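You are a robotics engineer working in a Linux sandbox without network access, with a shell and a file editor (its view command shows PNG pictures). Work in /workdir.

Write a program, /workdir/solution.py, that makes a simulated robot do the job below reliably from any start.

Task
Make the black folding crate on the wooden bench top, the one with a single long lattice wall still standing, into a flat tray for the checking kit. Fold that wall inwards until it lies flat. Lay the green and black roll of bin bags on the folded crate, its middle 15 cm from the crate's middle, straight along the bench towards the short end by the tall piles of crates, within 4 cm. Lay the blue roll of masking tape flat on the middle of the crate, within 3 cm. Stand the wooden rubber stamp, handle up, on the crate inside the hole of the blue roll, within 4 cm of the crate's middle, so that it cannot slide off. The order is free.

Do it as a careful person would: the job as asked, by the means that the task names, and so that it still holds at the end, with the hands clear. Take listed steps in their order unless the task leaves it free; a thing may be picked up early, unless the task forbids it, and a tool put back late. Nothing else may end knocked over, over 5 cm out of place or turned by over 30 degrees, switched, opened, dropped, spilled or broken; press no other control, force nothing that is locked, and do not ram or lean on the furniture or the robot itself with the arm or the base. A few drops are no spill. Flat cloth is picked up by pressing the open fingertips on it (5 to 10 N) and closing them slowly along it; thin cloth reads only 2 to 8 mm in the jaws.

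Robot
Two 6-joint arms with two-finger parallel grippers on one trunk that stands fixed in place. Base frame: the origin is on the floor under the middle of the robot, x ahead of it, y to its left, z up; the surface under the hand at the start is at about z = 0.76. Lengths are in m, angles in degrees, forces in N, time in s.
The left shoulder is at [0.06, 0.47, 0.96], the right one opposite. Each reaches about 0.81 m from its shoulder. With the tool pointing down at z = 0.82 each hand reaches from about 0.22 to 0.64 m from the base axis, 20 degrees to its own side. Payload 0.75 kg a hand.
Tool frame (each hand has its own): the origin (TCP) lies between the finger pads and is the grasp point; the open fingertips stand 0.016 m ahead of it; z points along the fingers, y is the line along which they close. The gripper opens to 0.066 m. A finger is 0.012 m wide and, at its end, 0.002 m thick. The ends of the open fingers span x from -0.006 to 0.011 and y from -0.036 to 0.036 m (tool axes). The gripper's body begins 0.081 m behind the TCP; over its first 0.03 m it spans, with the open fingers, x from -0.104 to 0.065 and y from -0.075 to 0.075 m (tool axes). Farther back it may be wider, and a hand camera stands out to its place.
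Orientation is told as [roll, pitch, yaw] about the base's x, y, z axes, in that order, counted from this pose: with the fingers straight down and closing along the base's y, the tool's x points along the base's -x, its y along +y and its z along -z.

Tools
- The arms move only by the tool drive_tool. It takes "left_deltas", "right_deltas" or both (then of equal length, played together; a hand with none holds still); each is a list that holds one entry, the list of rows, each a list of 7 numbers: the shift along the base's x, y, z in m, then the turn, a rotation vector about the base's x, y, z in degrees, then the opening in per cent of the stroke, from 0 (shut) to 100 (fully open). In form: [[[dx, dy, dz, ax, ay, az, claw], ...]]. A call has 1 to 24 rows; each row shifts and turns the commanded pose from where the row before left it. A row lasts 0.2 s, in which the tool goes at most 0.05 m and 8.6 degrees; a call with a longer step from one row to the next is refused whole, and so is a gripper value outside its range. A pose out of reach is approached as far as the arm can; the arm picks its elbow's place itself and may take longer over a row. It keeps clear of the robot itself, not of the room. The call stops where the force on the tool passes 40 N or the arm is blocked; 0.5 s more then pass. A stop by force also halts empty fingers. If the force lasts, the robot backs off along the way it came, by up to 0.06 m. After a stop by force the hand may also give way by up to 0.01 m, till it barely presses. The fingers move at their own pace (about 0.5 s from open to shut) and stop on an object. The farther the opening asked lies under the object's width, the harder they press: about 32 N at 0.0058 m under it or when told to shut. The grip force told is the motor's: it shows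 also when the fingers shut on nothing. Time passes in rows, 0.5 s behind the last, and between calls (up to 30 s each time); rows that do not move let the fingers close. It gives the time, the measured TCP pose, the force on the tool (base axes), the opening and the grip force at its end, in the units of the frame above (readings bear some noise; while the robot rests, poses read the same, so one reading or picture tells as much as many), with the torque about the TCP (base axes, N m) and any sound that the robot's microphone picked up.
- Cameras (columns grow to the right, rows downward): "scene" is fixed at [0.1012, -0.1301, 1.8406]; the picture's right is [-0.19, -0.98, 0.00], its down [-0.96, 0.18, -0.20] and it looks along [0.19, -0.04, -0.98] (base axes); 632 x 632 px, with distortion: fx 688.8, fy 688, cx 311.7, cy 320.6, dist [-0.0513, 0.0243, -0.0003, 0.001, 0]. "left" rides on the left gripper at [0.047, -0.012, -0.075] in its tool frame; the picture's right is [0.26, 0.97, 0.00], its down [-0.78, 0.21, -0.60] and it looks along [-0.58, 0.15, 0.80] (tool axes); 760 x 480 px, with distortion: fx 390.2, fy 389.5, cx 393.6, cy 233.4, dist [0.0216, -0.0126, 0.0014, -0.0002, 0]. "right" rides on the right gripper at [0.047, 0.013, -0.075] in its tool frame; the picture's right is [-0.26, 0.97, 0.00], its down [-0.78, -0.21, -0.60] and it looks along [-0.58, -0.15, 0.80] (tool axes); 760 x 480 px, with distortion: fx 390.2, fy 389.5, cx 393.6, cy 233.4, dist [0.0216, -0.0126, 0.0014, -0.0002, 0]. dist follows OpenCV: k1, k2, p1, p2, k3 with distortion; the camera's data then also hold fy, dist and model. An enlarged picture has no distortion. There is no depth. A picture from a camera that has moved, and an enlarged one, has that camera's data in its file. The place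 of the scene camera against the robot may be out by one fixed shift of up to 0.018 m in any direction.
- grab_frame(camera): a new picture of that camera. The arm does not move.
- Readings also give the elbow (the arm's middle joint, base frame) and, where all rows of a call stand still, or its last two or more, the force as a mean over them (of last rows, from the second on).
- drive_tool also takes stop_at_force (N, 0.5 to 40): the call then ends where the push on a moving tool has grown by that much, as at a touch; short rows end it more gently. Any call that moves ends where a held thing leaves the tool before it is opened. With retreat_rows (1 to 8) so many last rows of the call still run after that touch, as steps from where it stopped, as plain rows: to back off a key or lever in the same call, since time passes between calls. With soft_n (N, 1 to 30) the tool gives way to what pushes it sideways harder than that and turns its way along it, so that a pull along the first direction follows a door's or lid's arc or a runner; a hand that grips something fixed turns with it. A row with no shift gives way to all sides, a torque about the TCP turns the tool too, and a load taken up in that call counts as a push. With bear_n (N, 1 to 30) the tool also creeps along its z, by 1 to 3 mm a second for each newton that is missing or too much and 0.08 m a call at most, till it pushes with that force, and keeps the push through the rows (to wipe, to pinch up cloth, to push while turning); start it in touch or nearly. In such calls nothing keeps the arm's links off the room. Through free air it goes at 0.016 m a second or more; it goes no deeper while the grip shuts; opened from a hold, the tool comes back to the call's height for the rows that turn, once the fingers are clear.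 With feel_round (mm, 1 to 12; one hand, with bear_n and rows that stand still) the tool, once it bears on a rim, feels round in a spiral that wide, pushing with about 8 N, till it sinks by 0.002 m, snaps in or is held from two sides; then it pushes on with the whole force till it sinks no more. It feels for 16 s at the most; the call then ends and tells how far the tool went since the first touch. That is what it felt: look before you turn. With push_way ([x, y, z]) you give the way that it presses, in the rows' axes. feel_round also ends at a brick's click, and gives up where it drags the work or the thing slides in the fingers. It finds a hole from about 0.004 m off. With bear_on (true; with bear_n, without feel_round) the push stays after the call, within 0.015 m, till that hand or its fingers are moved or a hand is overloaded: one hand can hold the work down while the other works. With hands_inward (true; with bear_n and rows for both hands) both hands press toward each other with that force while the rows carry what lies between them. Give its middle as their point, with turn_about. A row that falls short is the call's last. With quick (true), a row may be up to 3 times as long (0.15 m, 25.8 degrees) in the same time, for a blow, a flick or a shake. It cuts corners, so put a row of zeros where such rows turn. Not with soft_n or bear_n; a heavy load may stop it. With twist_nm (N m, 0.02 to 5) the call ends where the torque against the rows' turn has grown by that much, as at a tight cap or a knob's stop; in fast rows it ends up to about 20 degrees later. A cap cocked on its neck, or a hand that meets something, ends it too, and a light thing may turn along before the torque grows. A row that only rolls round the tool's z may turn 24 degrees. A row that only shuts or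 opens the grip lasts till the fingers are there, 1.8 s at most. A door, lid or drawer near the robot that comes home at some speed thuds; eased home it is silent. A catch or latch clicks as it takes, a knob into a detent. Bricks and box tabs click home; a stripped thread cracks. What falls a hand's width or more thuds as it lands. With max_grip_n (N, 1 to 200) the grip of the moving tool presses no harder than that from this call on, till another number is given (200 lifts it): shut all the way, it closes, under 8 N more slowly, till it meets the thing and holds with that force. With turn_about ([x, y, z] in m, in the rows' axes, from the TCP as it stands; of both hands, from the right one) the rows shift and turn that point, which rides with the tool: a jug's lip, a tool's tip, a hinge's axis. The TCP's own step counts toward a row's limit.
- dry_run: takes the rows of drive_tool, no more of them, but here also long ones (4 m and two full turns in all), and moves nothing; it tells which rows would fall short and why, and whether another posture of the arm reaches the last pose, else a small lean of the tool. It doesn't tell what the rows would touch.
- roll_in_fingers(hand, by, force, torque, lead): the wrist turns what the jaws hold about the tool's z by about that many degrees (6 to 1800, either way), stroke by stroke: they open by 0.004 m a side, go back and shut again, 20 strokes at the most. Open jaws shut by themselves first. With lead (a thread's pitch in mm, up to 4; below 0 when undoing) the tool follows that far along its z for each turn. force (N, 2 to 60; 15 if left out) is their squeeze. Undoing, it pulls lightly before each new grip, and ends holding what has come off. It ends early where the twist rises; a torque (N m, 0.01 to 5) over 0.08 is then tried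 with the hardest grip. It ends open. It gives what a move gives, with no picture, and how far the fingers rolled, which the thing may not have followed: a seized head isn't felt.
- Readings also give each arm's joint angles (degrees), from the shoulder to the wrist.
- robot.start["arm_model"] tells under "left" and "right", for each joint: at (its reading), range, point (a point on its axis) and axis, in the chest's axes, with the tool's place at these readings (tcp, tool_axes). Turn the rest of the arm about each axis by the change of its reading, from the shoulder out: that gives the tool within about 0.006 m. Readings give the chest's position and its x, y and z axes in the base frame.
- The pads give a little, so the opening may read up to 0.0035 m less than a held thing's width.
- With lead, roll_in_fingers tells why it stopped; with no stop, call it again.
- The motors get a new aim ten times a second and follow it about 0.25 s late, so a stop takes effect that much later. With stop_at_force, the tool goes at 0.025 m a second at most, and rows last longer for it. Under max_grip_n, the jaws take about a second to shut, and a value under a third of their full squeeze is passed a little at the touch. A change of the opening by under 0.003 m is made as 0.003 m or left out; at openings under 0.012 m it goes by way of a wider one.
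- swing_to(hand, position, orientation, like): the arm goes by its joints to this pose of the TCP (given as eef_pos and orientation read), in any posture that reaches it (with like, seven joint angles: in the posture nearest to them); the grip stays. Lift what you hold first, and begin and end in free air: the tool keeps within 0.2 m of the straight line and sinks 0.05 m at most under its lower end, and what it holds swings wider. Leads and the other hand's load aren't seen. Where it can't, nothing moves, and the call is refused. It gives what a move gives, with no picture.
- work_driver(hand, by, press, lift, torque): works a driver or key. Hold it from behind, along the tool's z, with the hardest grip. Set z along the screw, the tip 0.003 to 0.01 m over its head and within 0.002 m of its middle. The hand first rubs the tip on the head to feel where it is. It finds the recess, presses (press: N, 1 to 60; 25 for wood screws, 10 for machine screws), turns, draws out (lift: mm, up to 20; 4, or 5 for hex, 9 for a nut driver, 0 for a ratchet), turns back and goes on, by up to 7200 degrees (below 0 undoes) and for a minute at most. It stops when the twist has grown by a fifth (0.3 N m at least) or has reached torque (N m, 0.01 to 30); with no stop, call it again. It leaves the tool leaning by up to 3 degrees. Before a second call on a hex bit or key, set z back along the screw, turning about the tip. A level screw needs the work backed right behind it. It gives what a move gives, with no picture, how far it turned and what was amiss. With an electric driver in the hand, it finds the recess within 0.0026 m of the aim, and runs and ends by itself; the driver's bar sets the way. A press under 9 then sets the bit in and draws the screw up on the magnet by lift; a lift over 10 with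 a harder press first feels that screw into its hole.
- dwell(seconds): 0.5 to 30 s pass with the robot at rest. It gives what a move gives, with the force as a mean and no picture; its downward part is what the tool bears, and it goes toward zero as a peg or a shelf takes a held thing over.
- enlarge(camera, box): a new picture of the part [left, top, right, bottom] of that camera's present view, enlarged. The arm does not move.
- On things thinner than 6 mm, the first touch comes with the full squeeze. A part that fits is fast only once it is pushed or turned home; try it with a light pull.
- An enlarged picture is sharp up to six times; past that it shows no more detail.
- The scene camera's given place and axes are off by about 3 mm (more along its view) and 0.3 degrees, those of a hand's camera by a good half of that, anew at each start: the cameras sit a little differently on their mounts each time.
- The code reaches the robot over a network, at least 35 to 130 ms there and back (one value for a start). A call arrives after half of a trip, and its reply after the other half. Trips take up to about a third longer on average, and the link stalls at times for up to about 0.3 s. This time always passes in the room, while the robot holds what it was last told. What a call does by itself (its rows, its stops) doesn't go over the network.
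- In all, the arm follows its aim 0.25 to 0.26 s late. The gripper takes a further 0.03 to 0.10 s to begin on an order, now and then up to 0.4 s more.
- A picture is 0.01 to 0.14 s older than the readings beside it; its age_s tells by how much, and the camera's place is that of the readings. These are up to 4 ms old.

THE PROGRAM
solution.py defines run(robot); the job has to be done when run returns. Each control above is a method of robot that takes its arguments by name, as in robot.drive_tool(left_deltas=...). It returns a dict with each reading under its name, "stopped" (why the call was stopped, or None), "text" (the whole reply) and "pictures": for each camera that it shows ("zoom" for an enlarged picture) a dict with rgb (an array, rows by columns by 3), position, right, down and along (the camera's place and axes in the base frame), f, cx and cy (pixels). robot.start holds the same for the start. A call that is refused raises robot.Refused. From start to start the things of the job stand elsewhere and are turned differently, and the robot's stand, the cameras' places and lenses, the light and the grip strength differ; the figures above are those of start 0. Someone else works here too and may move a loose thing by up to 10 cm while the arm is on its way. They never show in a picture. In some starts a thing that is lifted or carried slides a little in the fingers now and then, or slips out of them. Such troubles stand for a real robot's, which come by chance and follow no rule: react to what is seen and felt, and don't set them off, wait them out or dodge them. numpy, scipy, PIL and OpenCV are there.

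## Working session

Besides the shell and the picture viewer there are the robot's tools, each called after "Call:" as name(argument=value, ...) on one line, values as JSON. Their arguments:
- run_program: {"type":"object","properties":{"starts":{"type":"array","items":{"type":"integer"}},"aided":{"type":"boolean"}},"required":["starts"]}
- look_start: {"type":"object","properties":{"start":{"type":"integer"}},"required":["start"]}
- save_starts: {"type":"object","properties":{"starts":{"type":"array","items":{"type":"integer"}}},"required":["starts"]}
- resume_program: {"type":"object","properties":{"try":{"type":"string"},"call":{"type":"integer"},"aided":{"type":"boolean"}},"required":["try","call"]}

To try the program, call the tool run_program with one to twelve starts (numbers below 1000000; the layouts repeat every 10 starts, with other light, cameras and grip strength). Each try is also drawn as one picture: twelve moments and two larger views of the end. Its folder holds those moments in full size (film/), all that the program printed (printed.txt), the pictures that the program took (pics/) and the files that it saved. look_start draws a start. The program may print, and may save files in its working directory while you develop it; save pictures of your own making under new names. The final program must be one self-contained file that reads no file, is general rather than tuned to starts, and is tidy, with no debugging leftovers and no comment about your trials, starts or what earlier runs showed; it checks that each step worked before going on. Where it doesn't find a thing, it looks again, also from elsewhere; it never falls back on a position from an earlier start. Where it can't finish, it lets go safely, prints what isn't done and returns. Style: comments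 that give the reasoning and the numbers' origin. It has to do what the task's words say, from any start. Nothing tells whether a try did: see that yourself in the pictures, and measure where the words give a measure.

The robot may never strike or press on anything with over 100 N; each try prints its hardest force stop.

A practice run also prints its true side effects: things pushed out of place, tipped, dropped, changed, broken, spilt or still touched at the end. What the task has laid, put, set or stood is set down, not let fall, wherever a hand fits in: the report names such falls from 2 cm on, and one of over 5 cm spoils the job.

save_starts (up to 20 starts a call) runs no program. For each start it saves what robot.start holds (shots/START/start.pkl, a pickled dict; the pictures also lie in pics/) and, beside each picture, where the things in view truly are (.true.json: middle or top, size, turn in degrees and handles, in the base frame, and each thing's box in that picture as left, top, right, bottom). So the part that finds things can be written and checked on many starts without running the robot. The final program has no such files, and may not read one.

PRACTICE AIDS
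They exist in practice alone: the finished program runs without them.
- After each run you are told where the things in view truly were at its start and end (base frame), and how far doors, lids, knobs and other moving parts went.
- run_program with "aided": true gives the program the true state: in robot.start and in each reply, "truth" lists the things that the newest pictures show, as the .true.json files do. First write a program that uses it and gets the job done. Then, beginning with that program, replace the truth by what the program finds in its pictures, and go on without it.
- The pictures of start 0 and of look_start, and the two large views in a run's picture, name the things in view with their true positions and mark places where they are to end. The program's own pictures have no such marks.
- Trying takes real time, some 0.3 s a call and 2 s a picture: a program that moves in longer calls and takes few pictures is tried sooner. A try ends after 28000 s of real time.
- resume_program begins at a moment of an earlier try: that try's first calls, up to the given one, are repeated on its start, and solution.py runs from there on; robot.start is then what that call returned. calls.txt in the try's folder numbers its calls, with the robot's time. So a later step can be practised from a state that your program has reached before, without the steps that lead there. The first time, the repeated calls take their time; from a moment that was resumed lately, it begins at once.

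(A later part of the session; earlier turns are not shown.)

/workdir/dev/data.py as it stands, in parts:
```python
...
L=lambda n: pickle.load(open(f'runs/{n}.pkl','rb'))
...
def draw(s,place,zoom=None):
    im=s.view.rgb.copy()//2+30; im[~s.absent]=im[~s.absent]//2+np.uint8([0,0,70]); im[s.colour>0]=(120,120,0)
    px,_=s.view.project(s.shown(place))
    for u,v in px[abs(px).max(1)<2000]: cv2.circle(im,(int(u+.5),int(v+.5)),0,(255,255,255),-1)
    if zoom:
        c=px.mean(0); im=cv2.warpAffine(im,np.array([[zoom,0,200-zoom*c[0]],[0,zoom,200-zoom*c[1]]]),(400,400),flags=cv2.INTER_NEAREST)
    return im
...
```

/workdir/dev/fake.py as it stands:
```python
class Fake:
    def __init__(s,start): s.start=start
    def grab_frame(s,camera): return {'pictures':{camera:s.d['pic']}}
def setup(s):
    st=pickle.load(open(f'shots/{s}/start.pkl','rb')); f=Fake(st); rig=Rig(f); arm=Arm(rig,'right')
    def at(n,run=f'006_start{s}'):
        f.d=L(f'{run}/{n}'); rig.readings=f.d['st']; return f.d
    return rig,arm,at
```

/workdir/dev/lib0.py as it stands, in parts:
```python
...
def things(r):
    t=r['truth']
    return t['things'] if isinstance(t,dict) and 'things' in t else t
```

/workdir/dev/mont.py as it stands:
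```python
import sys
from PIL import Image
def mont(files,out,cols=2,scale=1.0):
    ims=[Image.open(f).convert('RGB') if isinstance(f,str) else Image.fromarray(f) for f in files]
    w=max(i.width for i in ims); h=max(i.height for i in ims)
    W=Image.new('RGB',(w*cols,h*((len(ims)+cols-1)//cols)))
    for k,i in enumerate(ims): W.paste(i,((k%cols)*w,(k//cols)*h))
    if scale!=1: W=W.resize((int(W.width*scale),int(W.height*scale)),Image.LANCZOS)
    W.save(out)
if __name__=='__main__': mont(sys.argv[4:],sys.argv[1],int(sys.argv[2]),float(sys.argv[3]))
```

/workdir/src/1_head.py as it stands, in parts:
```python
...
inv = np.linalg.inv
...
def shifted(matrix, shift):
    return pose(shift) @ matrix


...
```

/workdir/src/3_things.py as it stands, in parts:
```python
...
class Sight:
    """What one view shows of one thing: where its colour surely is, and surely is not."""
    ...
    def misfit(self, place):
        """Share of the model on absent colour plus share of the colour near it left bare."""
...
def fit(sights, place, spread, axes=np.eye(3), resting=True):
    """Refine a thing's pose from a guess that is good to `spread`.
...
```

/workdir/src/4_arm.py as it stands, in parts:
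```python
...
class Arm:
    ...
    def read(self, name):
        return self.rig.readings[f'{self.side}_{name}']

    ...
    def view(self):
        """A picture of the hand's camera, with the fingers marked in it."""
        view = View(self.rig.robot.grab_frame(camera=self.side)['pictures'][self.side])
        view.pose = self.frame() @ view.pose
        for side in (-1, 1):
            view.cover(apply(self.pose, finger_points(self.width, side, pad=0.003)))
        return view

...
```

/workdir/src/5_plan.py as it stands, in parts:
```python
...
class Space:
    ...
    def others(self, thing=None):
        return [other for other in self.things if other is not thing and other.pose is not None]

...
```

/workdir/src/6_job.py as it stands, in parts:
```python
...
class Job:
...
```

```bash
cd /workdir; cat runs/009_start4/log.txt | cut -c1-260
```

```text
#4 t=6 survey cpu 3 crate (451 -143 763|-0 0 0) wall_up True moved [0. 0. 0.] 90.0
    roll of bin bags (119 -180 68|-0 -0 -0) 0.00 true(120 -181 69|yaw 0 tilt 2) 
    rubber stamp (120 0 81|-0 -0 180) 0.00 true(120 0 81|yaw -90 tilt 0) 
    masking tape (104 150 55|-0 -0 0) 0.00 true(105 150 55|yaw -90 tilt 0) 
  #7 slots (-44 -54 244|-3 -16 -18) [35] [0.8] [-0.  -0.2 -0.2 -0.7 -0.7 -1.2] [ 4.4 -4.7 -1. ]
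  #9 slots (6 0 288|3 -15 20) [35, 58] [0.8 0.7] [-0.4 -0.3  0.5 -0.4 -1.1 -1.5] [ 6.4 -2.8  2.9]
  #12 slots (2 -153 238|1 2 60) [35, 58, 72] [1.  0.8 1. ] [-0.2  0.7 -0.2 -0.  -1.  -1.4] [ 8.5 -6.6  7.4]
  #15 slots (52 -201 242|0 -0 80) [35, 58, 72, 65] [1.2 0.9 0.8 0.8] [ 0.2  0.2  0.7 -0.  -1.3 -1. ] [13.5 -7.2  8.8]
#17 t=26 survey cpu 3 crate (451 -143 763|-0 0 0) wall_up True moved [0. 0. 0.] 90.0
    roll of bin bags (119 -181 68|0 -0 -0) 0.00 true(120 -181 69|yaw 0 tilt 2) 
    rubber stamp (119 0 81|-0 -0 0) 0.00 true(120 0 81|yaw -90 tilt 0) 
    masking tape (104 150 55|-0 -0 -1) 0.00 true(105 150 55|yaw -90 tilt 0) 
    #34 STOP None ['heard: thud']
  #38 fold done
#41 t=70 survey cpu 3 crate (449 -143 763|-0 -0 -0) wall_up False moved [-2.  0.  0.] -0.0
    roll of bin bags (119 -180 68|0 -0 -0) 0.00 true(120 -181 69|yaw 0 tilt 2) 
    rubber stamp (119 0 81|0 -0 0) 0.00 true(120 0 81|yaw -90 tilt 0) 
    masking tape (104 150 55|-0 -0 -1) 0.00 true(105 150 55|yaw -90 tilt 0) 
  plan cpu 0.4 roll of bin bags ('right', 'take', '(119 -180 68|-0 -10 -0)', 'd 0.488', 'goal', '(0 -150 68|0 0 0)', 'put', '(0 -150 68|0 -10 0)', 'open 66 66', ['(119 -180 85|0 -0 -0)', '(0 -150 85|0 0 0)'])
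    #44 rest (117 -181 68|-0 0 0) 0.00 true(120 -181 69|yaw 0 tilt 2)
    #46 rest (117 -181 68|-0 0 0) 0.00 true(120 -181 69|yaw 0 tilt 2)
    #50 rest (115 -182 68|-0 0 0) 0.00 true(120 -181 69|yaw 0 tilt 2)
  #57 take done
    #58 rest (115 -180 68|0 -0 0) 0.00 true(121 -180 69|yaw 0 tilt 2)
    #58 hand (113 -180 68|0 -1 0) 0.00 true(121 -180 69|yaw 0 tilt 2)
    #61 hand (117 -180 85|0 0 -0) 0.00 true(125 -179 85|yaw -1 tilt 2)
    #68 hand (47 -163 85|-0 -1 -0) 0.00 true(56 -162 86|yaw 0 tilt 2)
    #71 hand (-2 -149 83|0 1 0) 0.00 true(6 -149 82|yaw 0 tilt 2)
  #79 set_down done
#82 t=115 survey cpu 2 crate (449 -143 763|-0 -0 -0) wall_up False moved [-2.  0.  0.] -0.0
    roll of bin bags (9 -149 68|-0 -0 -1) 0.00 true(7 -150 69|yaw -1 tilt 2) OK
    rubber stamp (119 0 81|0 -0 -0) 0.00 true(120 0 81|yaw -90 tilt 0) 
    masking tape (104 150 55|-0 -0 -0) 0.00 true(105 150 55|yaw -90 tilt 0) 
  plan cpu 0.3 rubber stamp ('right', 'take', '(119 0 100|6 -23 29)', 'd 0.521', 'goal', '(0 0 47|0 0 0)', 'put', '(0 0 66|6 -23 30)', 'open 58 52', ['(119 0 99|0 -0 -0)', '(0 0 99|0 0 0)'])
    #84 rest (120 -1 81|0 0 -1) 0.04 true(120 0 81|yaw -90 tilt 0)
    #86 rest (122 -0 81|0 0 -5) 0.03 true(120 0 81|yaw -90 tilt 0)
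    #89 rest (124 -0 80|0 -0 -1) 0.07 true(120 0 81|yaw -90 tilt 0)
  #92 take done
    #93 rest (124 -0 81|0 -0 -1) 0.05 true(119 0 81|yaw -90 tilt 0)
    #93 hand (125 -0 79|1 -1 -0) 0.03 true(119 0 81|yaw -90 tilt 0)
    #97 hand (119 1 96|1 0 0) 0.00 true(115 2 99|yaw -89 tilt 2)
    #104 hand (49 1 105|2 -1 0) 0.01 true(47 2 105|yaw -88 tilt 2)
    #107 hand (-2 -1 99|3 -5 1) 0.01 true(-4 1 98|yaw -89 tilt 2)
  plan cpu 0.1 rubber stamp ('right', 'take', '(1 -0 116|6 -23 29)', 'd 0.433', 'goal', '(0 0 47|0 0 0)', 'put', '(4 1 61|5 -19 29)', 'open 0 52', ['(-3 -1 101|3 -4 0)', '(0 0 101|0 0 0)'])
    #108 hand (-3 -1 100|4 -6 1) 0.02 true(-4 2 99|yaw -89 tilt 2)
    #111 hand (2 1 96|-2 5 -0) 0.00 true(-2 2 98|yaw -89 tilt 3)
  plan cpu 0.1 rubber stamp ('right', 'take', '(4 1 115|5 -19 29)', 'd 0.454', 'goal', '(0 0 47|0 0 0)', 'put', '(1 -1 65|6 -25 30)', 'open 0 52', ['(1 1 97|-3 6 -1)', '(0 0 97|0 0 0)'])
    #112 hand (1 1 96|-2 5 -1) 0.00 true(-1 2 98|yaw -89 tilt 3)
    #115 hand (0 -1 99|4 -7 0) 0.01 true(-2 1 98|yaw -89 tilt 4)
  plan cpu 0.1 rubber stamp ('right', 'take', '(2 -1 115|6 -25 29)', 'd 0.428', 'goal', '(0 0 47|0 0 0)', 'put', '(4 1 61|5 -19 30)', 'open 0 52', ['(-1 -1 100|3 -6 -0)', '(0 0 100|0 0 0)'])
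    #116 hand (1 -1 99|3 -8 1) 0.01 true(-2 1 98|yaw -89 tilt 4)
    #119 hand (-1 0 94|-2 4 -0) 0.00 true(-3 1 96|yaw -89 tilt 3)
  plan cpu 0.1 rubber stamp ('right', 'take', '(3 1 112|5 -19 29)', 'd 0.452', 'goal', '(0 0 47|0 0 0)', 'put', '(2 -1 64|6 -24 30)', 'open 0 52', ['(-1 0 96|-3 5 -1)', '(0 0 96|0 0 0)'])
    #120 hand (-0 1 94|-2 4 -1) 0.00 true(-2 2 96|yaw -89 tilt 3)
    #123 hand (-1 0 97|3 -6 1) 0.00 true(-1 2 96|yaw -88 tilt 3)
  plan cpu 0.1 rubber stamp ('right', 'take', '(2 1 113|6 -24 30)', 'd 0.432', 'goal', '(0 0 47|0 0 0)', 'put', '(5 1 61|5 -19 30)', 'open 0 52', ['(-1 0 99|2 -5 0)', '(0 0 99|0 0 0)'])
    #124 hand (-1 0 98|3 -8 1) 0.01 true(-2 2 96|yaw -88 tilt 3)
    #127 hand (3 1 93|-2 4 0) 0.00 true(1 2 95|yaw -89 tilt 2)
  #133 set_down done
#136 t=175 survey cpu 2 crate (449 -143 763|-0 -0 -0) wall_up False moved [-2.  0.  0.] -0.0
    roll of bin bags (8 -149 68|0 -0 -1) 0.00 true(7 -150 69|yaw -1 tilt 2) OK
    rubber stamp (0 3 47|-0 -0 2) 0.00 true(1 2 47|yaw -88 tilt 0) OK
    masking tape (104 150 55|-0 -0 -1) 0.00 true(105 150 55|yaw -90 tilt 0) 
  plan cpu 3.6 masking tape ('right', 'take', '(127 109 64|11 -41 28)', 'd 0.540', 'goal', '(0 3 55|0 0 -30)', 'put', '(0 -44 64|-0 -42 -0)', 'open 44 38', ['(104 150 75|-0 -0 -1)', '(73 107 75|-0 -0 -9)', '(73 107 115|-0 -0 -9)', '(0 3 115|0 0 -30)'])
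    #139 rest (105 147 54|0 0 -2) 0.00 true(105 150 55|yaw -90 tilt 0)
    #142 rest (104 148 54|-0 0 -3) 0.00 true(105 150 55|yaw -90 tilt 0)
    #145 rest (100 148 55|-0 0 -7) 0.00 true(105 150 55|yaw -90 tilt 0)
  #152 take done
    #153 rest (94 146 54|0 -0 -10) 0.00 true(94 147 55|yaw -78 tilt 1)
    #153 hand (92 145 55|1 -1 -11) 0.00 true(94 147 55|yaw -78 tilt 1)
    #159 hand (101 150 73|1 -1 -2) 0.00 true(103 152 72|yaw -69 tilt 0)
    #163 hand (72 107 75|2 -2 -11) 0.00 true(74 109 75|yaw -78 tilt 2)
    #166 hand (72 108 115|2 -2 -11) 0.00 true(74 109 115|yaw -78 tilt 2)
    #172 hand (30 50 117|3 -5 -21) 0.00 true(32 51 114|yaw -89 tilt 2)
  plan cpu 0.0 masking tape None
  plan cpu 0.4 masking tape None
  #172 TROUBLE in carry The masking tape cannot be carried on
    #173 STOP stopped in row 9 (right hand): the force on the tool changed by as much as was asked; the commanded pose now lies on the row's line, as far along as the tool got []
  #176 back_off done
  #182 slots (-50 51 167|-0 1 20) [35, 58, 72, 65] [1.2 0.9 0.8 0.8] [ 0.2  0.2  0.7 -0.  -1.3 -1. ] [13.5 -7.2  8.8]
#182 t=237 survey cpu 11 crate (449 -143 763|-0 -0 -0) wall_up False moved [-2.  0.  0.] -0.0
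    roll of bin bags (10 -149 68|-0 0 -1) 0.01 true(7 -150 69|yaw -1 tilt 2) OK
    rubber stamp (3 3 48|0 0 -179) 0.01 true(1 3 47|yaw -88 tilt 0) OK
    masking tape (23 68 52|-26 4 177) 0.00 true(23 68 52|yaw -88 tilt 21) 
  plan cpu 8.4 masking tape ('right', 'take', '(51 35 73|-4 -28 45)', 'd 0.484', 'goal', '(3 3 55|0 0 150)', 'put', '(15 -43 64|2 -14 15)', 'open 44 28', ['(23 68 121|-26 4 177)', '(3 3 121|0 0 150)'])
    #185 rest (23 66 52|-31 4 177) 0.00 true(23 68 52|yaw -88 tilt 21)
    #188 rest (24 66 51|30 -3 -177) 0.00 true(23 68 52|yaw -88 tilt 21)
    #190 rest (26 66 50|30 -1 -174) 0.00 true(23 68 52|yaw -88 tilt 21)
  #197 take done
    #198 rest (26 66 50|30 -1 -174) 0.00 true(22 67 53|yaw -87 tilt 20)
    #198 hand (26 66 50|31 -0 -174) 0.00 true(22 67 53|yaw -87 tilt 20)
    #201 hand (23 68 122|-28 3 177) 0.00 true(20 69 125|yaw -91 tilt 17)
    #208 hand (1 1 120|-3 -1 150) 0.00 true(-2 3 123|yaw -120 tilt 2)
  #214 set_down done
  #222 slots (-50 -47 164|-0 0 40) [35, 58, 72, 65, 48] [1.2 0.9 0.9 1.  1. ] [ 0.1  0.1  0.2 -0.1 -0.9 -1.1] [11.7 -7.1  4.9]
#222 t=300 survey cpu 5 crate (448 -143 763|-0 -0 -0) wall_up False moved [-2.  0.  0.] -0.0
    roll of bin bags (8 -150 68|0 -0 -1) 0.00 true(7 -150 69|yaw -1 tilt 2) OK
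    rubber stamp (-3 -1 47|0 -0 -3) 0.00 true(-3 -1 47|yaw -91 tilt 0) OK
    masking tape (-4 3 55|-0 -0 -1) 0.00 true(-3 3 55|yaw -120 tilt 0) OK
```

View /workdir/runs/009_start4/film.png

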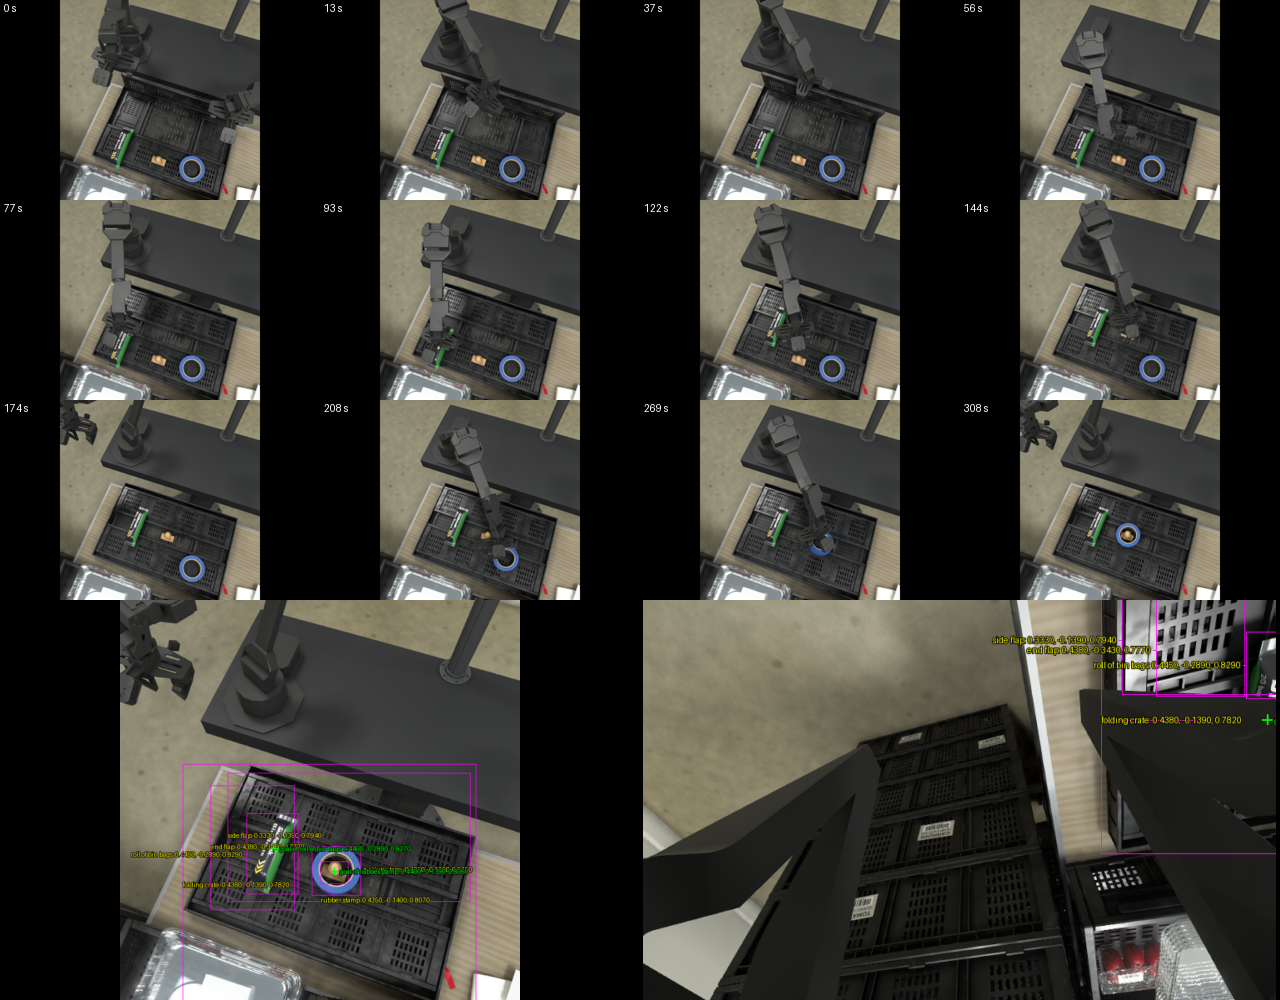

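```bash
cd /workdir && sed -n '/^#1[89] /,/^#38 /p' runs/009_start4/moves.txt | cut -c1-200; cat > dev/h1.py <<'E'
exec(open('dev/data.py').read()); exec(open('dev/fake.py').read())
def handsight(run,n,k):
    s=int(run.split('start')[1])%20
    d=L(f'{run}/p{n:03d}'); f=Fake(pickle.load(open(f'shots/{s}/start.pkl','rb'))); f.d=d
    j=Job(f); j.rig.readings=d['st']; j.rig.crate=d['crate']; j.space.wall_up=False
    for a,e in zip(j.arms,d['errors']): a.errors=e
    for t,p in zip(j.space.things,d['things']): t.pose=p
    th=j.space.things[k]; arm=j.arms[0]
    return j,arm,th,Sight(arm.view(),th,j.space.others(th)),d
if __name__=='__main__':
    run=sys.argv[1]; k=int(sys.argv[2]); ims=[]
    for n in map(int,sys.argv[3:]):
        j,arm,th,s,d=handsight(run,n,k)
        ims+=[s.view.rgb,draw(s,th.pose)]
    for i,im in enumerate(ims): cv2.imwrite(f'/tmp/h{i}.png',im[...,::-1])
    os.system('python3 dev/mont.py /tmp/h.png 4 0.5 '+' '.join(f'/tmp/h{i}.png' for i in range(len(ims))))
E
python3 dev/h1.py 009_start4 1 93 97 104 107 111 115
```

```text
#18 r n13  [  -6.3  351.7 -115. ] [ 249.8 -219.3  974.4] F[-7.1, -9.8, -2.6] w0.066
#19 r n6 {'stop_at_force': 15} [  2.2   1.5 -78.2] [ 252.9 -213.3  900.1] F[0.8, 0.9, 6.8] w0.066
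#20 r n1 {'stop_at_force': 15} [-0.  -3.2 -4.3] [ 252.3 -215.8  895.5] F[0.6, 2.5, 6.6] w0.066
#21 r n1  [0. 0. 0.] [ 253.4 -216.6  894.8] F[-2.8, -3.8, 7.7] w0.0156
#22 r n18 {'bear_n': 15} [0. 0. 0.] [ 287.4 -216.1  891.4] F[-9.3, -10.4, 21.8] w0.016
#23 r n1  [ 1.5 -0.1  4.8] [ 288.1 -216.1  891.6] F[-9.2, -7.4, 16.5] w0.016
#24 r n8  [0. 0. 0.] [ 315.8 -216.1  880.3] F[-5.2, -4.5, 17.1] w0.016
#25 r n2  [-5.2  0.1  3.4] [ 311.8 -219.9  871. ] F[9.0, 3.3, 1.3] w0.0292
#26 r n2  [-5.2  0.1  3.4] [ 305.  -220.5  868.3] F[15.0, 7.7, -3.7] w0.0412
#27 r n2  [-5.2  0.1  3.4] [ 299.7 -220.9  869.1] F[15.7, 9.1, -4.7] w0.0534
#28 r n2  [-5.2  0.1  3.4] [ 294.7 -221.   872.9] F[15.5, 9.3, -5.0] w0.066
#29 r n6  [21.7  4.8 35.2] [ 312.1 -216.2  902.5] F[-0.8, 0.6, -10.6] w0.066
#30 r n6  [ 36.3  -1.1 -18.8] [ 349.8 -214.4  899.4] F[-15.2, -9.7, -1.8] w0.066
#31 r n7  [ 17.5  -3.1 -45. ] [ 366.2 -219.2  854.9] F[-12.9, -8.8, 2.7] w0.066
#32 r n6  [  9.6   2.2 -25.2] [ 375.2 -217.1  829.2] F[-14.9, -9.1, 3.1] w0.066
#33 r n6  [  2.8   0.5 -10.9] [ 379.  -216.6  818.3] F[-16.1, -8.6, 2.9] w0.066
#34 r n10  [-0.   0.1 -9.1] [ 381.4 -215.5  811.1] F[-1.4, -3.0, 3.9] w0.066
#35 r n6  [ 2.7 -1.  -5.2] [ 380.5 -216.8  804.7] F[-16.0, -9.7, 3.5] w0.066
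#36 r n3  [ 8.  -0.1  2.9] [ 389.2 -215.9  807.4] F[-16.6, -8.6, 2.0] w0.066
#37 r n6  [32.9 -0.1 50.2] [ 423.1 -214.8  855.9] F[-21.1, -9.2, 0.3] w0.066
#38 r n3  [ 0.4  0.7 74.7] [ 422.8 -216.6  912.3] F[-1.0, 0.4, -8.5] w0.066
```

View /tmp/h.png

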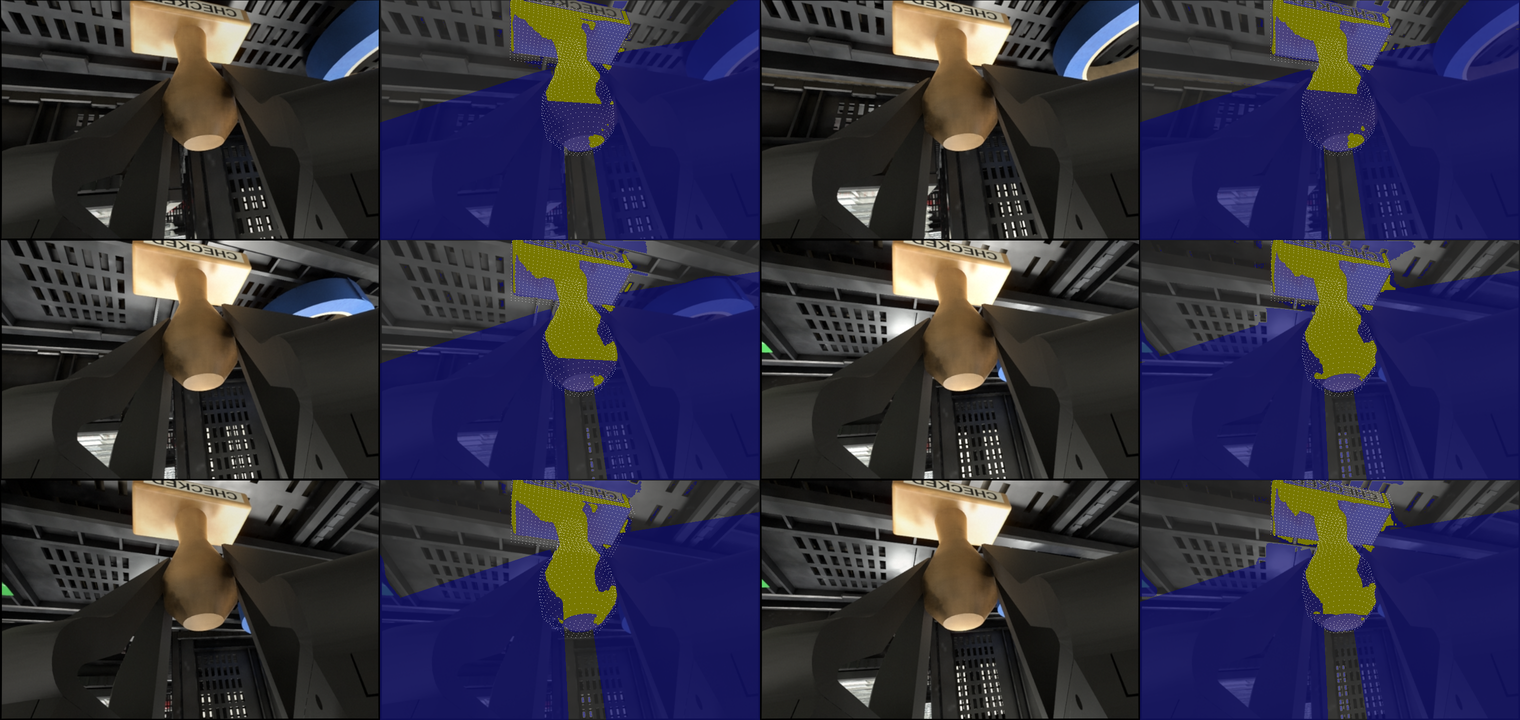

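```bash
cd /workdir && sed -n 25,43p dev/e4.py; cat dev/lib0.py | head -60; grep -h -i "thud\|heard" runs/00[678]*/log.txt | cut -c1-150 | head -20; ls runs/006_start7 | tr '\n' ' '
```

```text
    b.go(h,c+[-0.185,y,0.897],lean(90,0),it=2); b.snap(h,'wall'); state(b,'at wall')
    b.shift(h,[0,0,0],claw=0); state(b,'grip')
    H=c+[-0.177,y,0.786]
    p,_=b.pose(h)
    b.rows(h,[[0,0,0,0,0,0,0]]*8+[[0,0,0,0,1.5,0,0]]*14,bear_n=22,turn_about=list(H-p)); state(b,'bear')
    p,R=b.pose(h); b.shift(h,-0.006*R[:,2]); state(b,'ease')
    p,_=b.pose(h)
    b.rows(h,[[0,0,0,0,2.5,0,0]]*5,turn_about=list(H-p)); state(b,'turn')
    p,R=b.pose(h); n=rv([0,33,0])@[1,0,0]; z=rv([0,33,0])@[0,0,-1]
    b.rows(h,[[*(-n*0.025/8),0,0,0,24+76*(k+1)/8] for k in range(8)]); b.claw[h]=100; state(b,'fork')
    Rf=rv([0,33,0])@lean(90,0)
    def fork(th,d): return H+0.142*np.array([np.cos(np.radians(th)),0,np.sin(np.radians(th))])+(d-0.016)*z-0.033*n
    for th,d in((52,0.025),(35,0.018),(20,0.014),(8,0.011),(0,0.009)):
        b.go(h,fork(th,d),Rf,step=0.008); state(b,'fork %d'%th)
    b.snap(h,'forked')
    b.shift(h,[0.012,0,0.002],step=0.003); state(b,'off')
    b.shift(h,-z*0.06); state(b,'out')
    b.shift(h,[0,0,0.08])
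    b.go(h,[0.25,-0.58,1.08],lean(0,0)); zooms('down')
import numpy as np, cv2, pickle, time
from scipy.spatial.transform import Rotation as Rot
R0=np.diag([-1.,1.,-1.])
def rpy(o): return Rot.from_euler('xyz',o,degrees=True).as_matrix()@R0
def rv(v): return Rot.from_rotvec(v,degrees=True).as_matrix()
def torv(R): return Rot.from_matrix(R).as_rotvec(degrees=True)
def lean(az,tilt,spin=0):
    # tool leaning outwards by tilt towards azimuth az, closing across az when spin=0
    return rv([0,0,az])@rv([0,-tilt,0])@rv([0,0,spin])@R0
class Bot:
    def __init__(s,robot):
        s.r=robot; s.st=robot.start; s.claw={'left':100,'right':100}; s.log=[]
    def pose(s,h): return np.array(s.st[h+'_eef_pos']),rpy(s.st[h+'_orientation'])
    def show(s,h,tag=''):
        st=s.st
        print(tag,'t',st['time_s'],st[h+'_eef_pos'],st[h+'_orientation'],'F',st[h+'_wrist_force'],'w',st[h+'_gripper_width'],st[h+'_gripper_force'],'q',st[h+'_joint angles'],st['stopped'])
    def rows(s,h,rows,**kw):
        for i in range(0,len(rows),24):
            s.st=s.r.drive_tool(**{h+'_deltas':[[[float(x) for x in r] for r in rows[i:i+24]]]},**kw)
            if s.st['stopped']: break
        return s.st
    def shift(s,h,d,w=(0,0,0),step=0.035,turn=7,claw=None,**kw):
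        if claw is not None: s.claw[h]=claw
        d=np.array(d,float); w=np.array(w,float)
        n=int(max(1,np.ceil(np.linalg.norm(d)/step),np.ceil(np.linalg.norm(w)/turn)))
        return s.rows(h,[[*(d/n),*(w/n),s.claw[h]]]*n,**kw)
    def go(s,h,p,R=None,it=1,**kw):
        for k in range(it):
            p0,Rc=s.pose(h)
            s.shift(h,np.array(p)-p0,torv(R@Rc.T) if R is not None else (0,0,0),**kw)
            s.show(h,'go %s'%np.round(p,4))
    def snap(s,cam,name,box=None):
        r=s.r.grab_frame(camera=cam) if box is None else s.r.enlarge(camera=cam,box=box)
        pic=r['pictures'][cam if box is None else 'zoom']
        pickle.dump({'pic':pic,'truth':r.get('truth'),'st':{k:v for k,v in s.st.items() if k!='pictures'}},open(name+'.pkl','wb'))
        return r
def project(pic,P):
    P=np.atleast_2d(P)-pic['position']
    x=P@pic['right']/(P@pic['along']); y=P@pic['down']/(P@pic['along'])
    k=pic.get('dist')
    if k is not None:
        r2=x*x+y*y; f=1+k[0]*r2+k[1]*r2*r2+k[4]*r2**3
        x,y=x*f+2*k[2]*x*y+k[3]*(r2+2*x*x), y*f+k[2]*(r2+2*y*y)+2*k[3]*x*y
    return np.stack([pic['f']*x+pic['cx'],pic.get('fy',pic['f'])*y+pic['cy']],1)
def things(r):
    t=r['truth']
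    return t['things'] if isinstance(t,dict) and 'things' in t else t
fork 0 32.2 flap -0.0; bags [0.509, -0.363, 0.829] 0/2; crate [0.388, -0.183, 0.782] -90/0; tape [0.492, -0.032, 0.814] -90/0; stamp [0.508, -0.182, 0
fork 0 35.1 flap -0.0; bags [0.56, -0.333, 0.829] 0/2; crate [0.44, -0.152, 0.782] -90/0; tape [0.545, -0.002, 0.814] -90/0; stamp [0.56, -0.152, 0.84
fork 0 34.6 flap -0.0; bags [0.559, -0.319, 0.829] 0/2; crate [0.44, -0.138, 0.782] -90/0; tape [0.544, 0.012, 0.815] -90/0; stamp [0.56, -0.138, 0.84
fork 0 35.0 flap 0.2; bags [0.506, -0.28, 0.829] 0/2; crate [0.386, -0.099, 0.782] -90/0; tape [0.491, 0.051, 0.814] -90/0; stamp [0.506, -0.099, 0.84
fork 0 33.4 flap -0.0; bags [0.515, -0.349, 0.829] 1/2; crate [0.393, -0.169, 0.782] -89/0; tape [0.495, -0.018, 0.814] -89/0; stamp [0.513, -0.168, 0
off 38.1 flap -0.0; bags [0.546, -0.307, 0.829] 0/2; crate [0.427, -0.126, 0.782] -90/0; tape [0.532, 0.024, 0.814] -90/0; stamp [0.547, -0.126, 0.841
fork 0 36.2 flap 0.0; bags [0.55, -0.328, 0.829] 0/2; crate [0.43, -0.147, 0.782] -90/0; tape [0.535, 0.003, 0.814] -90/0; stamp [0.55, -0.147, 0.841]
off 36.5 flap -0.0; bags [0.56, -0.333, 0.829] 0/2; crate [0.44, -0.152, 0.782] -90/0; tape [0.545, -0.002, 0.814] -90/0; stamp [0.56, -0.152, 0.841] 
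bags_at.pkl bags_far.pkl bags_grip.pkl bags_hover.pkl bags_left.pkl bags_lift.pkl bags_over.pkl bags_touch.pkl cal0.pkl cal1.pkl calls.txt down0.pkl down1.pkl down2.pkl end0.pkl end1.pkl end2.pkl film film.png forked.pkl log.txt pics printed.txt solution.py tamp_at.pkl tamp_far.pkl tamp_grip.pkl tamp_hover.pkl tamp_left.pkl tamp_lift.pkl tamp_over.pkl tamp_touch.pkl tape_at.pkl tape_far.pkl tape_grip.pkl tape_hover.pkl tape_left.pkl tape_lift.pkl tape_over.pkl tape_touch.pkl up0.pkl up1.pkl up2.pkl wall.pkl 
```

```bash
cd /workdir && cat > dev/h2.py <<'E'
exec(open('dev/h1.py').read().split("if __name__")[0])
def mm(T): return '(%s|%s)'%(' '.join('%5.1f'%v for v in T[:3,3]*1000),' '.join('%3.0f'%v for v in Rotation.from_matrix(T[:3,:3]).as_rotvec(degrees=True)))
run='009_start4'
for k,ns in ((0,(58,61,68,71)),(1,(93,97,104,107,111,115,119,123,127)),(2,(153,159,163,166,172)),(2,(198,201,208))):
    seen=None
    for n in ns:
        j,arm,th,s,d=handsight(run,n,k); tool=arm.pose
        f=lambda g,sw: inv(tool)@fit([s],tool@g,(0.01,0.001,0.015,1,sw,1),tool[:3,:3],resting=False)
        if seen is None: seen=f(inv(tool)@th.pose,1)
        out=[]
        for sw in (0.3,1,15):
            now=f(seen,sw); out.append(mm(now@inv(seen))+' %.3f'%s.misfit(tool@now))
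        g=shifted(tool@seen,0.006*Z); 
        print(k,n,'%.3f'%s.misfit(tool@seen),*out,' off6: %.3f'%s.misfit(g),mm(f(inv(tool)@g,0.3)@inv(seen)))
E
python3 dev/h2.py
```

```text
0 58 0.000 (  1.4   0.2  -0.5|  0  -0  -0) 0.000 (  1.4   0.2  -0.5|  0  -0  -0) 0.000 (  1.3   0.2  -0.2|  0  -0  -0) 0.000  off6: 0.148 (  0.5   0.2  -0.0|  0  -0  -0)
0 61 0.000 (  1.4   0.2  -0.1|  0   0  -0) 0.000 (  1.4   0.2  -0.0|  0   0  -0) 0.000 (  0.7   0.2   0.0|  0   0  -0) 0.000  off6: 0.179 (  0.4   0.2   0.3|  0   0  -0)
0 68 0.000 (  1.4   0.1  -0.2|  0  -0   0) 0.000 (  1.4   0.1  -0.2|  0   0   0) 0.000 (  1.4   0.1  -0.1|  0  -0   0) 0.000  off6: 0.189 (  1.1   0.1   0.0|  0  -0  -0)
0 71 0.000 (  2.2   0.2  -0.1|  0   0  -0) 0.000 (  2.2   0.2  -0.1|  0   0  -0) 0.000 (  1.1   0.1  -0.7|  0   1  -0) 0.000  off6: 0.202 (  0.7   0.1   0.1|  0  -0  -0)
1 93 0.035 ( -0.0  -0.0   0.0| -0  -0  -0) 0.035 (  0.0  -0.0   0.0| -0  -0  -0) 0.035 (  0.2  -0.0  -0.0| -0  -0  -0) 0.033  off6: 0.113 ( -0.0  -0.0  -0.0| -0  -0  -0)
1 97 0.023 (  0.9   0.7  -0.3| -0  -0   0) 0.002 (  1.0   0.7  -0.3| -0  -0   0) 0.002 (  1.3   0.7  -0.4| -0  -1   0) 0.002  off6: 0.134 (  1.0   0.7  -0.3| -0  -0   0)
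1 104 0.032 (  1.4   0.9  -1.0| -0  -0   0) 0.014 (  1.5   0.9  -1.0| -0  -0   0) 0.014 (  2.5   1.0  -2.0| -0  -2   0) 0.019  off6: 0.119 (  1.4   0.9  -1.1| -0   0   0)
1 107 0.020 (  0.3   0.5  -0.7| -0  -0  -0) 0.010 (  0.4   0.5  -0.8| -0  -0   0) 0.010 (  2.9   0.6  -3.0| -0  -4   0) 0.017  off6: 0.067 ( -0.4   0.3  -0.7| -0  -0  -0)
1 111 0.034 (  1.5   0.6   0.3| -0   0   0) 0.017 (  1.5   0.6   0.3| -0   0   0) 0.017 (  1.1   0.6   0.5| -0   1   0) 0.017  off6: 0.117 (  1.5   0.6   0.3| -0   0   0)
1 115 0.016 ( -0.5   0.3  -1.0| -0  -0   0) 0.014 ( -0.4   0.3  -1.2| -0  -0   0) 0.016 (  2.5   0.5  -3.0| -0  -4  -0) 0.009  off6: 0.063 ( -0.5   0.3  -1.0| -0  -0   0)
1 119 0.032 (  1.7   1.0   0.1| -0   0   0) 0.002 (  1.6   1.0   0.1| -0   0   0) 0.002 (  1.1   0.9   0.5| -0   1   0) 0.002  off6: 0.099 (  1.7   1.0   0.0| -0   0   0)
1 123 0.009 ( -0.1   0.2  -1.0| -0  -0  -0) 0.008 (  0.1   0.2  -1.1| -0  -0  -0) 0.008 (  2.9   0.4  -3.1| -0  -4  -0) 0.007  off6: 0.064 ( -0.1   0.1  -1.0| -0  -0  -0)
1 127 0.031 (  1.8   0.7  -0.1| -0   0   0) 0.002 (  1.8   0.7  -0.1| -0   0   0) 0.003 (  1.4   0.7   0.2| -0   1   0) 0.003  off6: 0.100 (  1.8   0.7  -0.1| -0   0   0)
2 153 0.000 (  0.7   0.3  -1.4|  0  -0   0) 0.000 (  0.6   0.3  -1.5|  0  -0   0) 0.000 (  0.1   0.3  -2.6|  0  -1   0) 0.000  off6: 0.002 (  1.6   0.6  -3.1|  0  -0   0)
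2 159 0.000 (  0.3   0.2  -0.7|  0  -0   0) 0.000 (  0.3   0.2  -0.8|  0  -0   0) 0.000 ( -0.0   0.3  -2.2|  0  -2   0) 0.000  off6: 0.002 ( -0.8   0.4  -6.2|  0  -0   0)
2 163 0.005 ( -0.5   0.5  -1.2|  0  -0   0) 0.000 ( -0.5   0.5  -1.2|  0  -0   0) 0.000 ( -1.2   0.2  -0.9|  0  -3   0) 0.000  off6: 0.003 ( -0.2   0.7  -3.1|  0  -0   0)
2 166 0.000 (  0.1   0.5  -1.0|  0  -0   0) 0.000 (  0.0   0.5  -1.0|  0  -0   0) 0.000 ( -0.8   0.2  -0.8|  0  -3   0) 0.000  off6: 0.004 (  0.3   0.8  -3.2|  0  -0   0)
2 172 0.008 (  0.3   0.3   1.0|  0  -0   0) 0.000 (  0.3   0.3   0.9|  0  -0   0) 0.000 ( -1.4   0.4  -4.0|  0  -5   0) 0.000  off6: 0.000 ( -0.6   0.6  -3.0|  0  -0   0)
2 198 0.000 (  0.1  -0.0  -0.1|  0  -0  -0) 0.000 (  0.1  -0.0  -0.1|  0  -0  -0) 0.000 (  0.1  -0.0  -0.1|  0  -0  -0) 0.000  off6: 0.066 ( -1.9  -1.4   1.9| -0   0   0)
2 201 0.031 (  1.7   0.1   0.2| -0  -0   0) 0.000 (  1.7   0.1   0.1| -0  -0   0) 0.000 (  1.6   0.0   0.3|  0  -2   0) 0.000  off6: 0.095 ( -0.6  -1.4   3.2| -0  -0  -0)
2 208 0.004 (  1.9   0.1  -1.0| -0  -0   0) 0.000 (  1.9   0.1  -0.9| -0  -0   0) 0.000 (  1.9   0.0   0.3|  0  -2   0) 0.000  off6: 0.020 (  1.9   0.1  -1.2| -0  -0   0)
```

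```bash
cd /workdir && python3 dev/h1.py 009_start4 2 139 142 145 153 159 172
```

```text
(no output)
```

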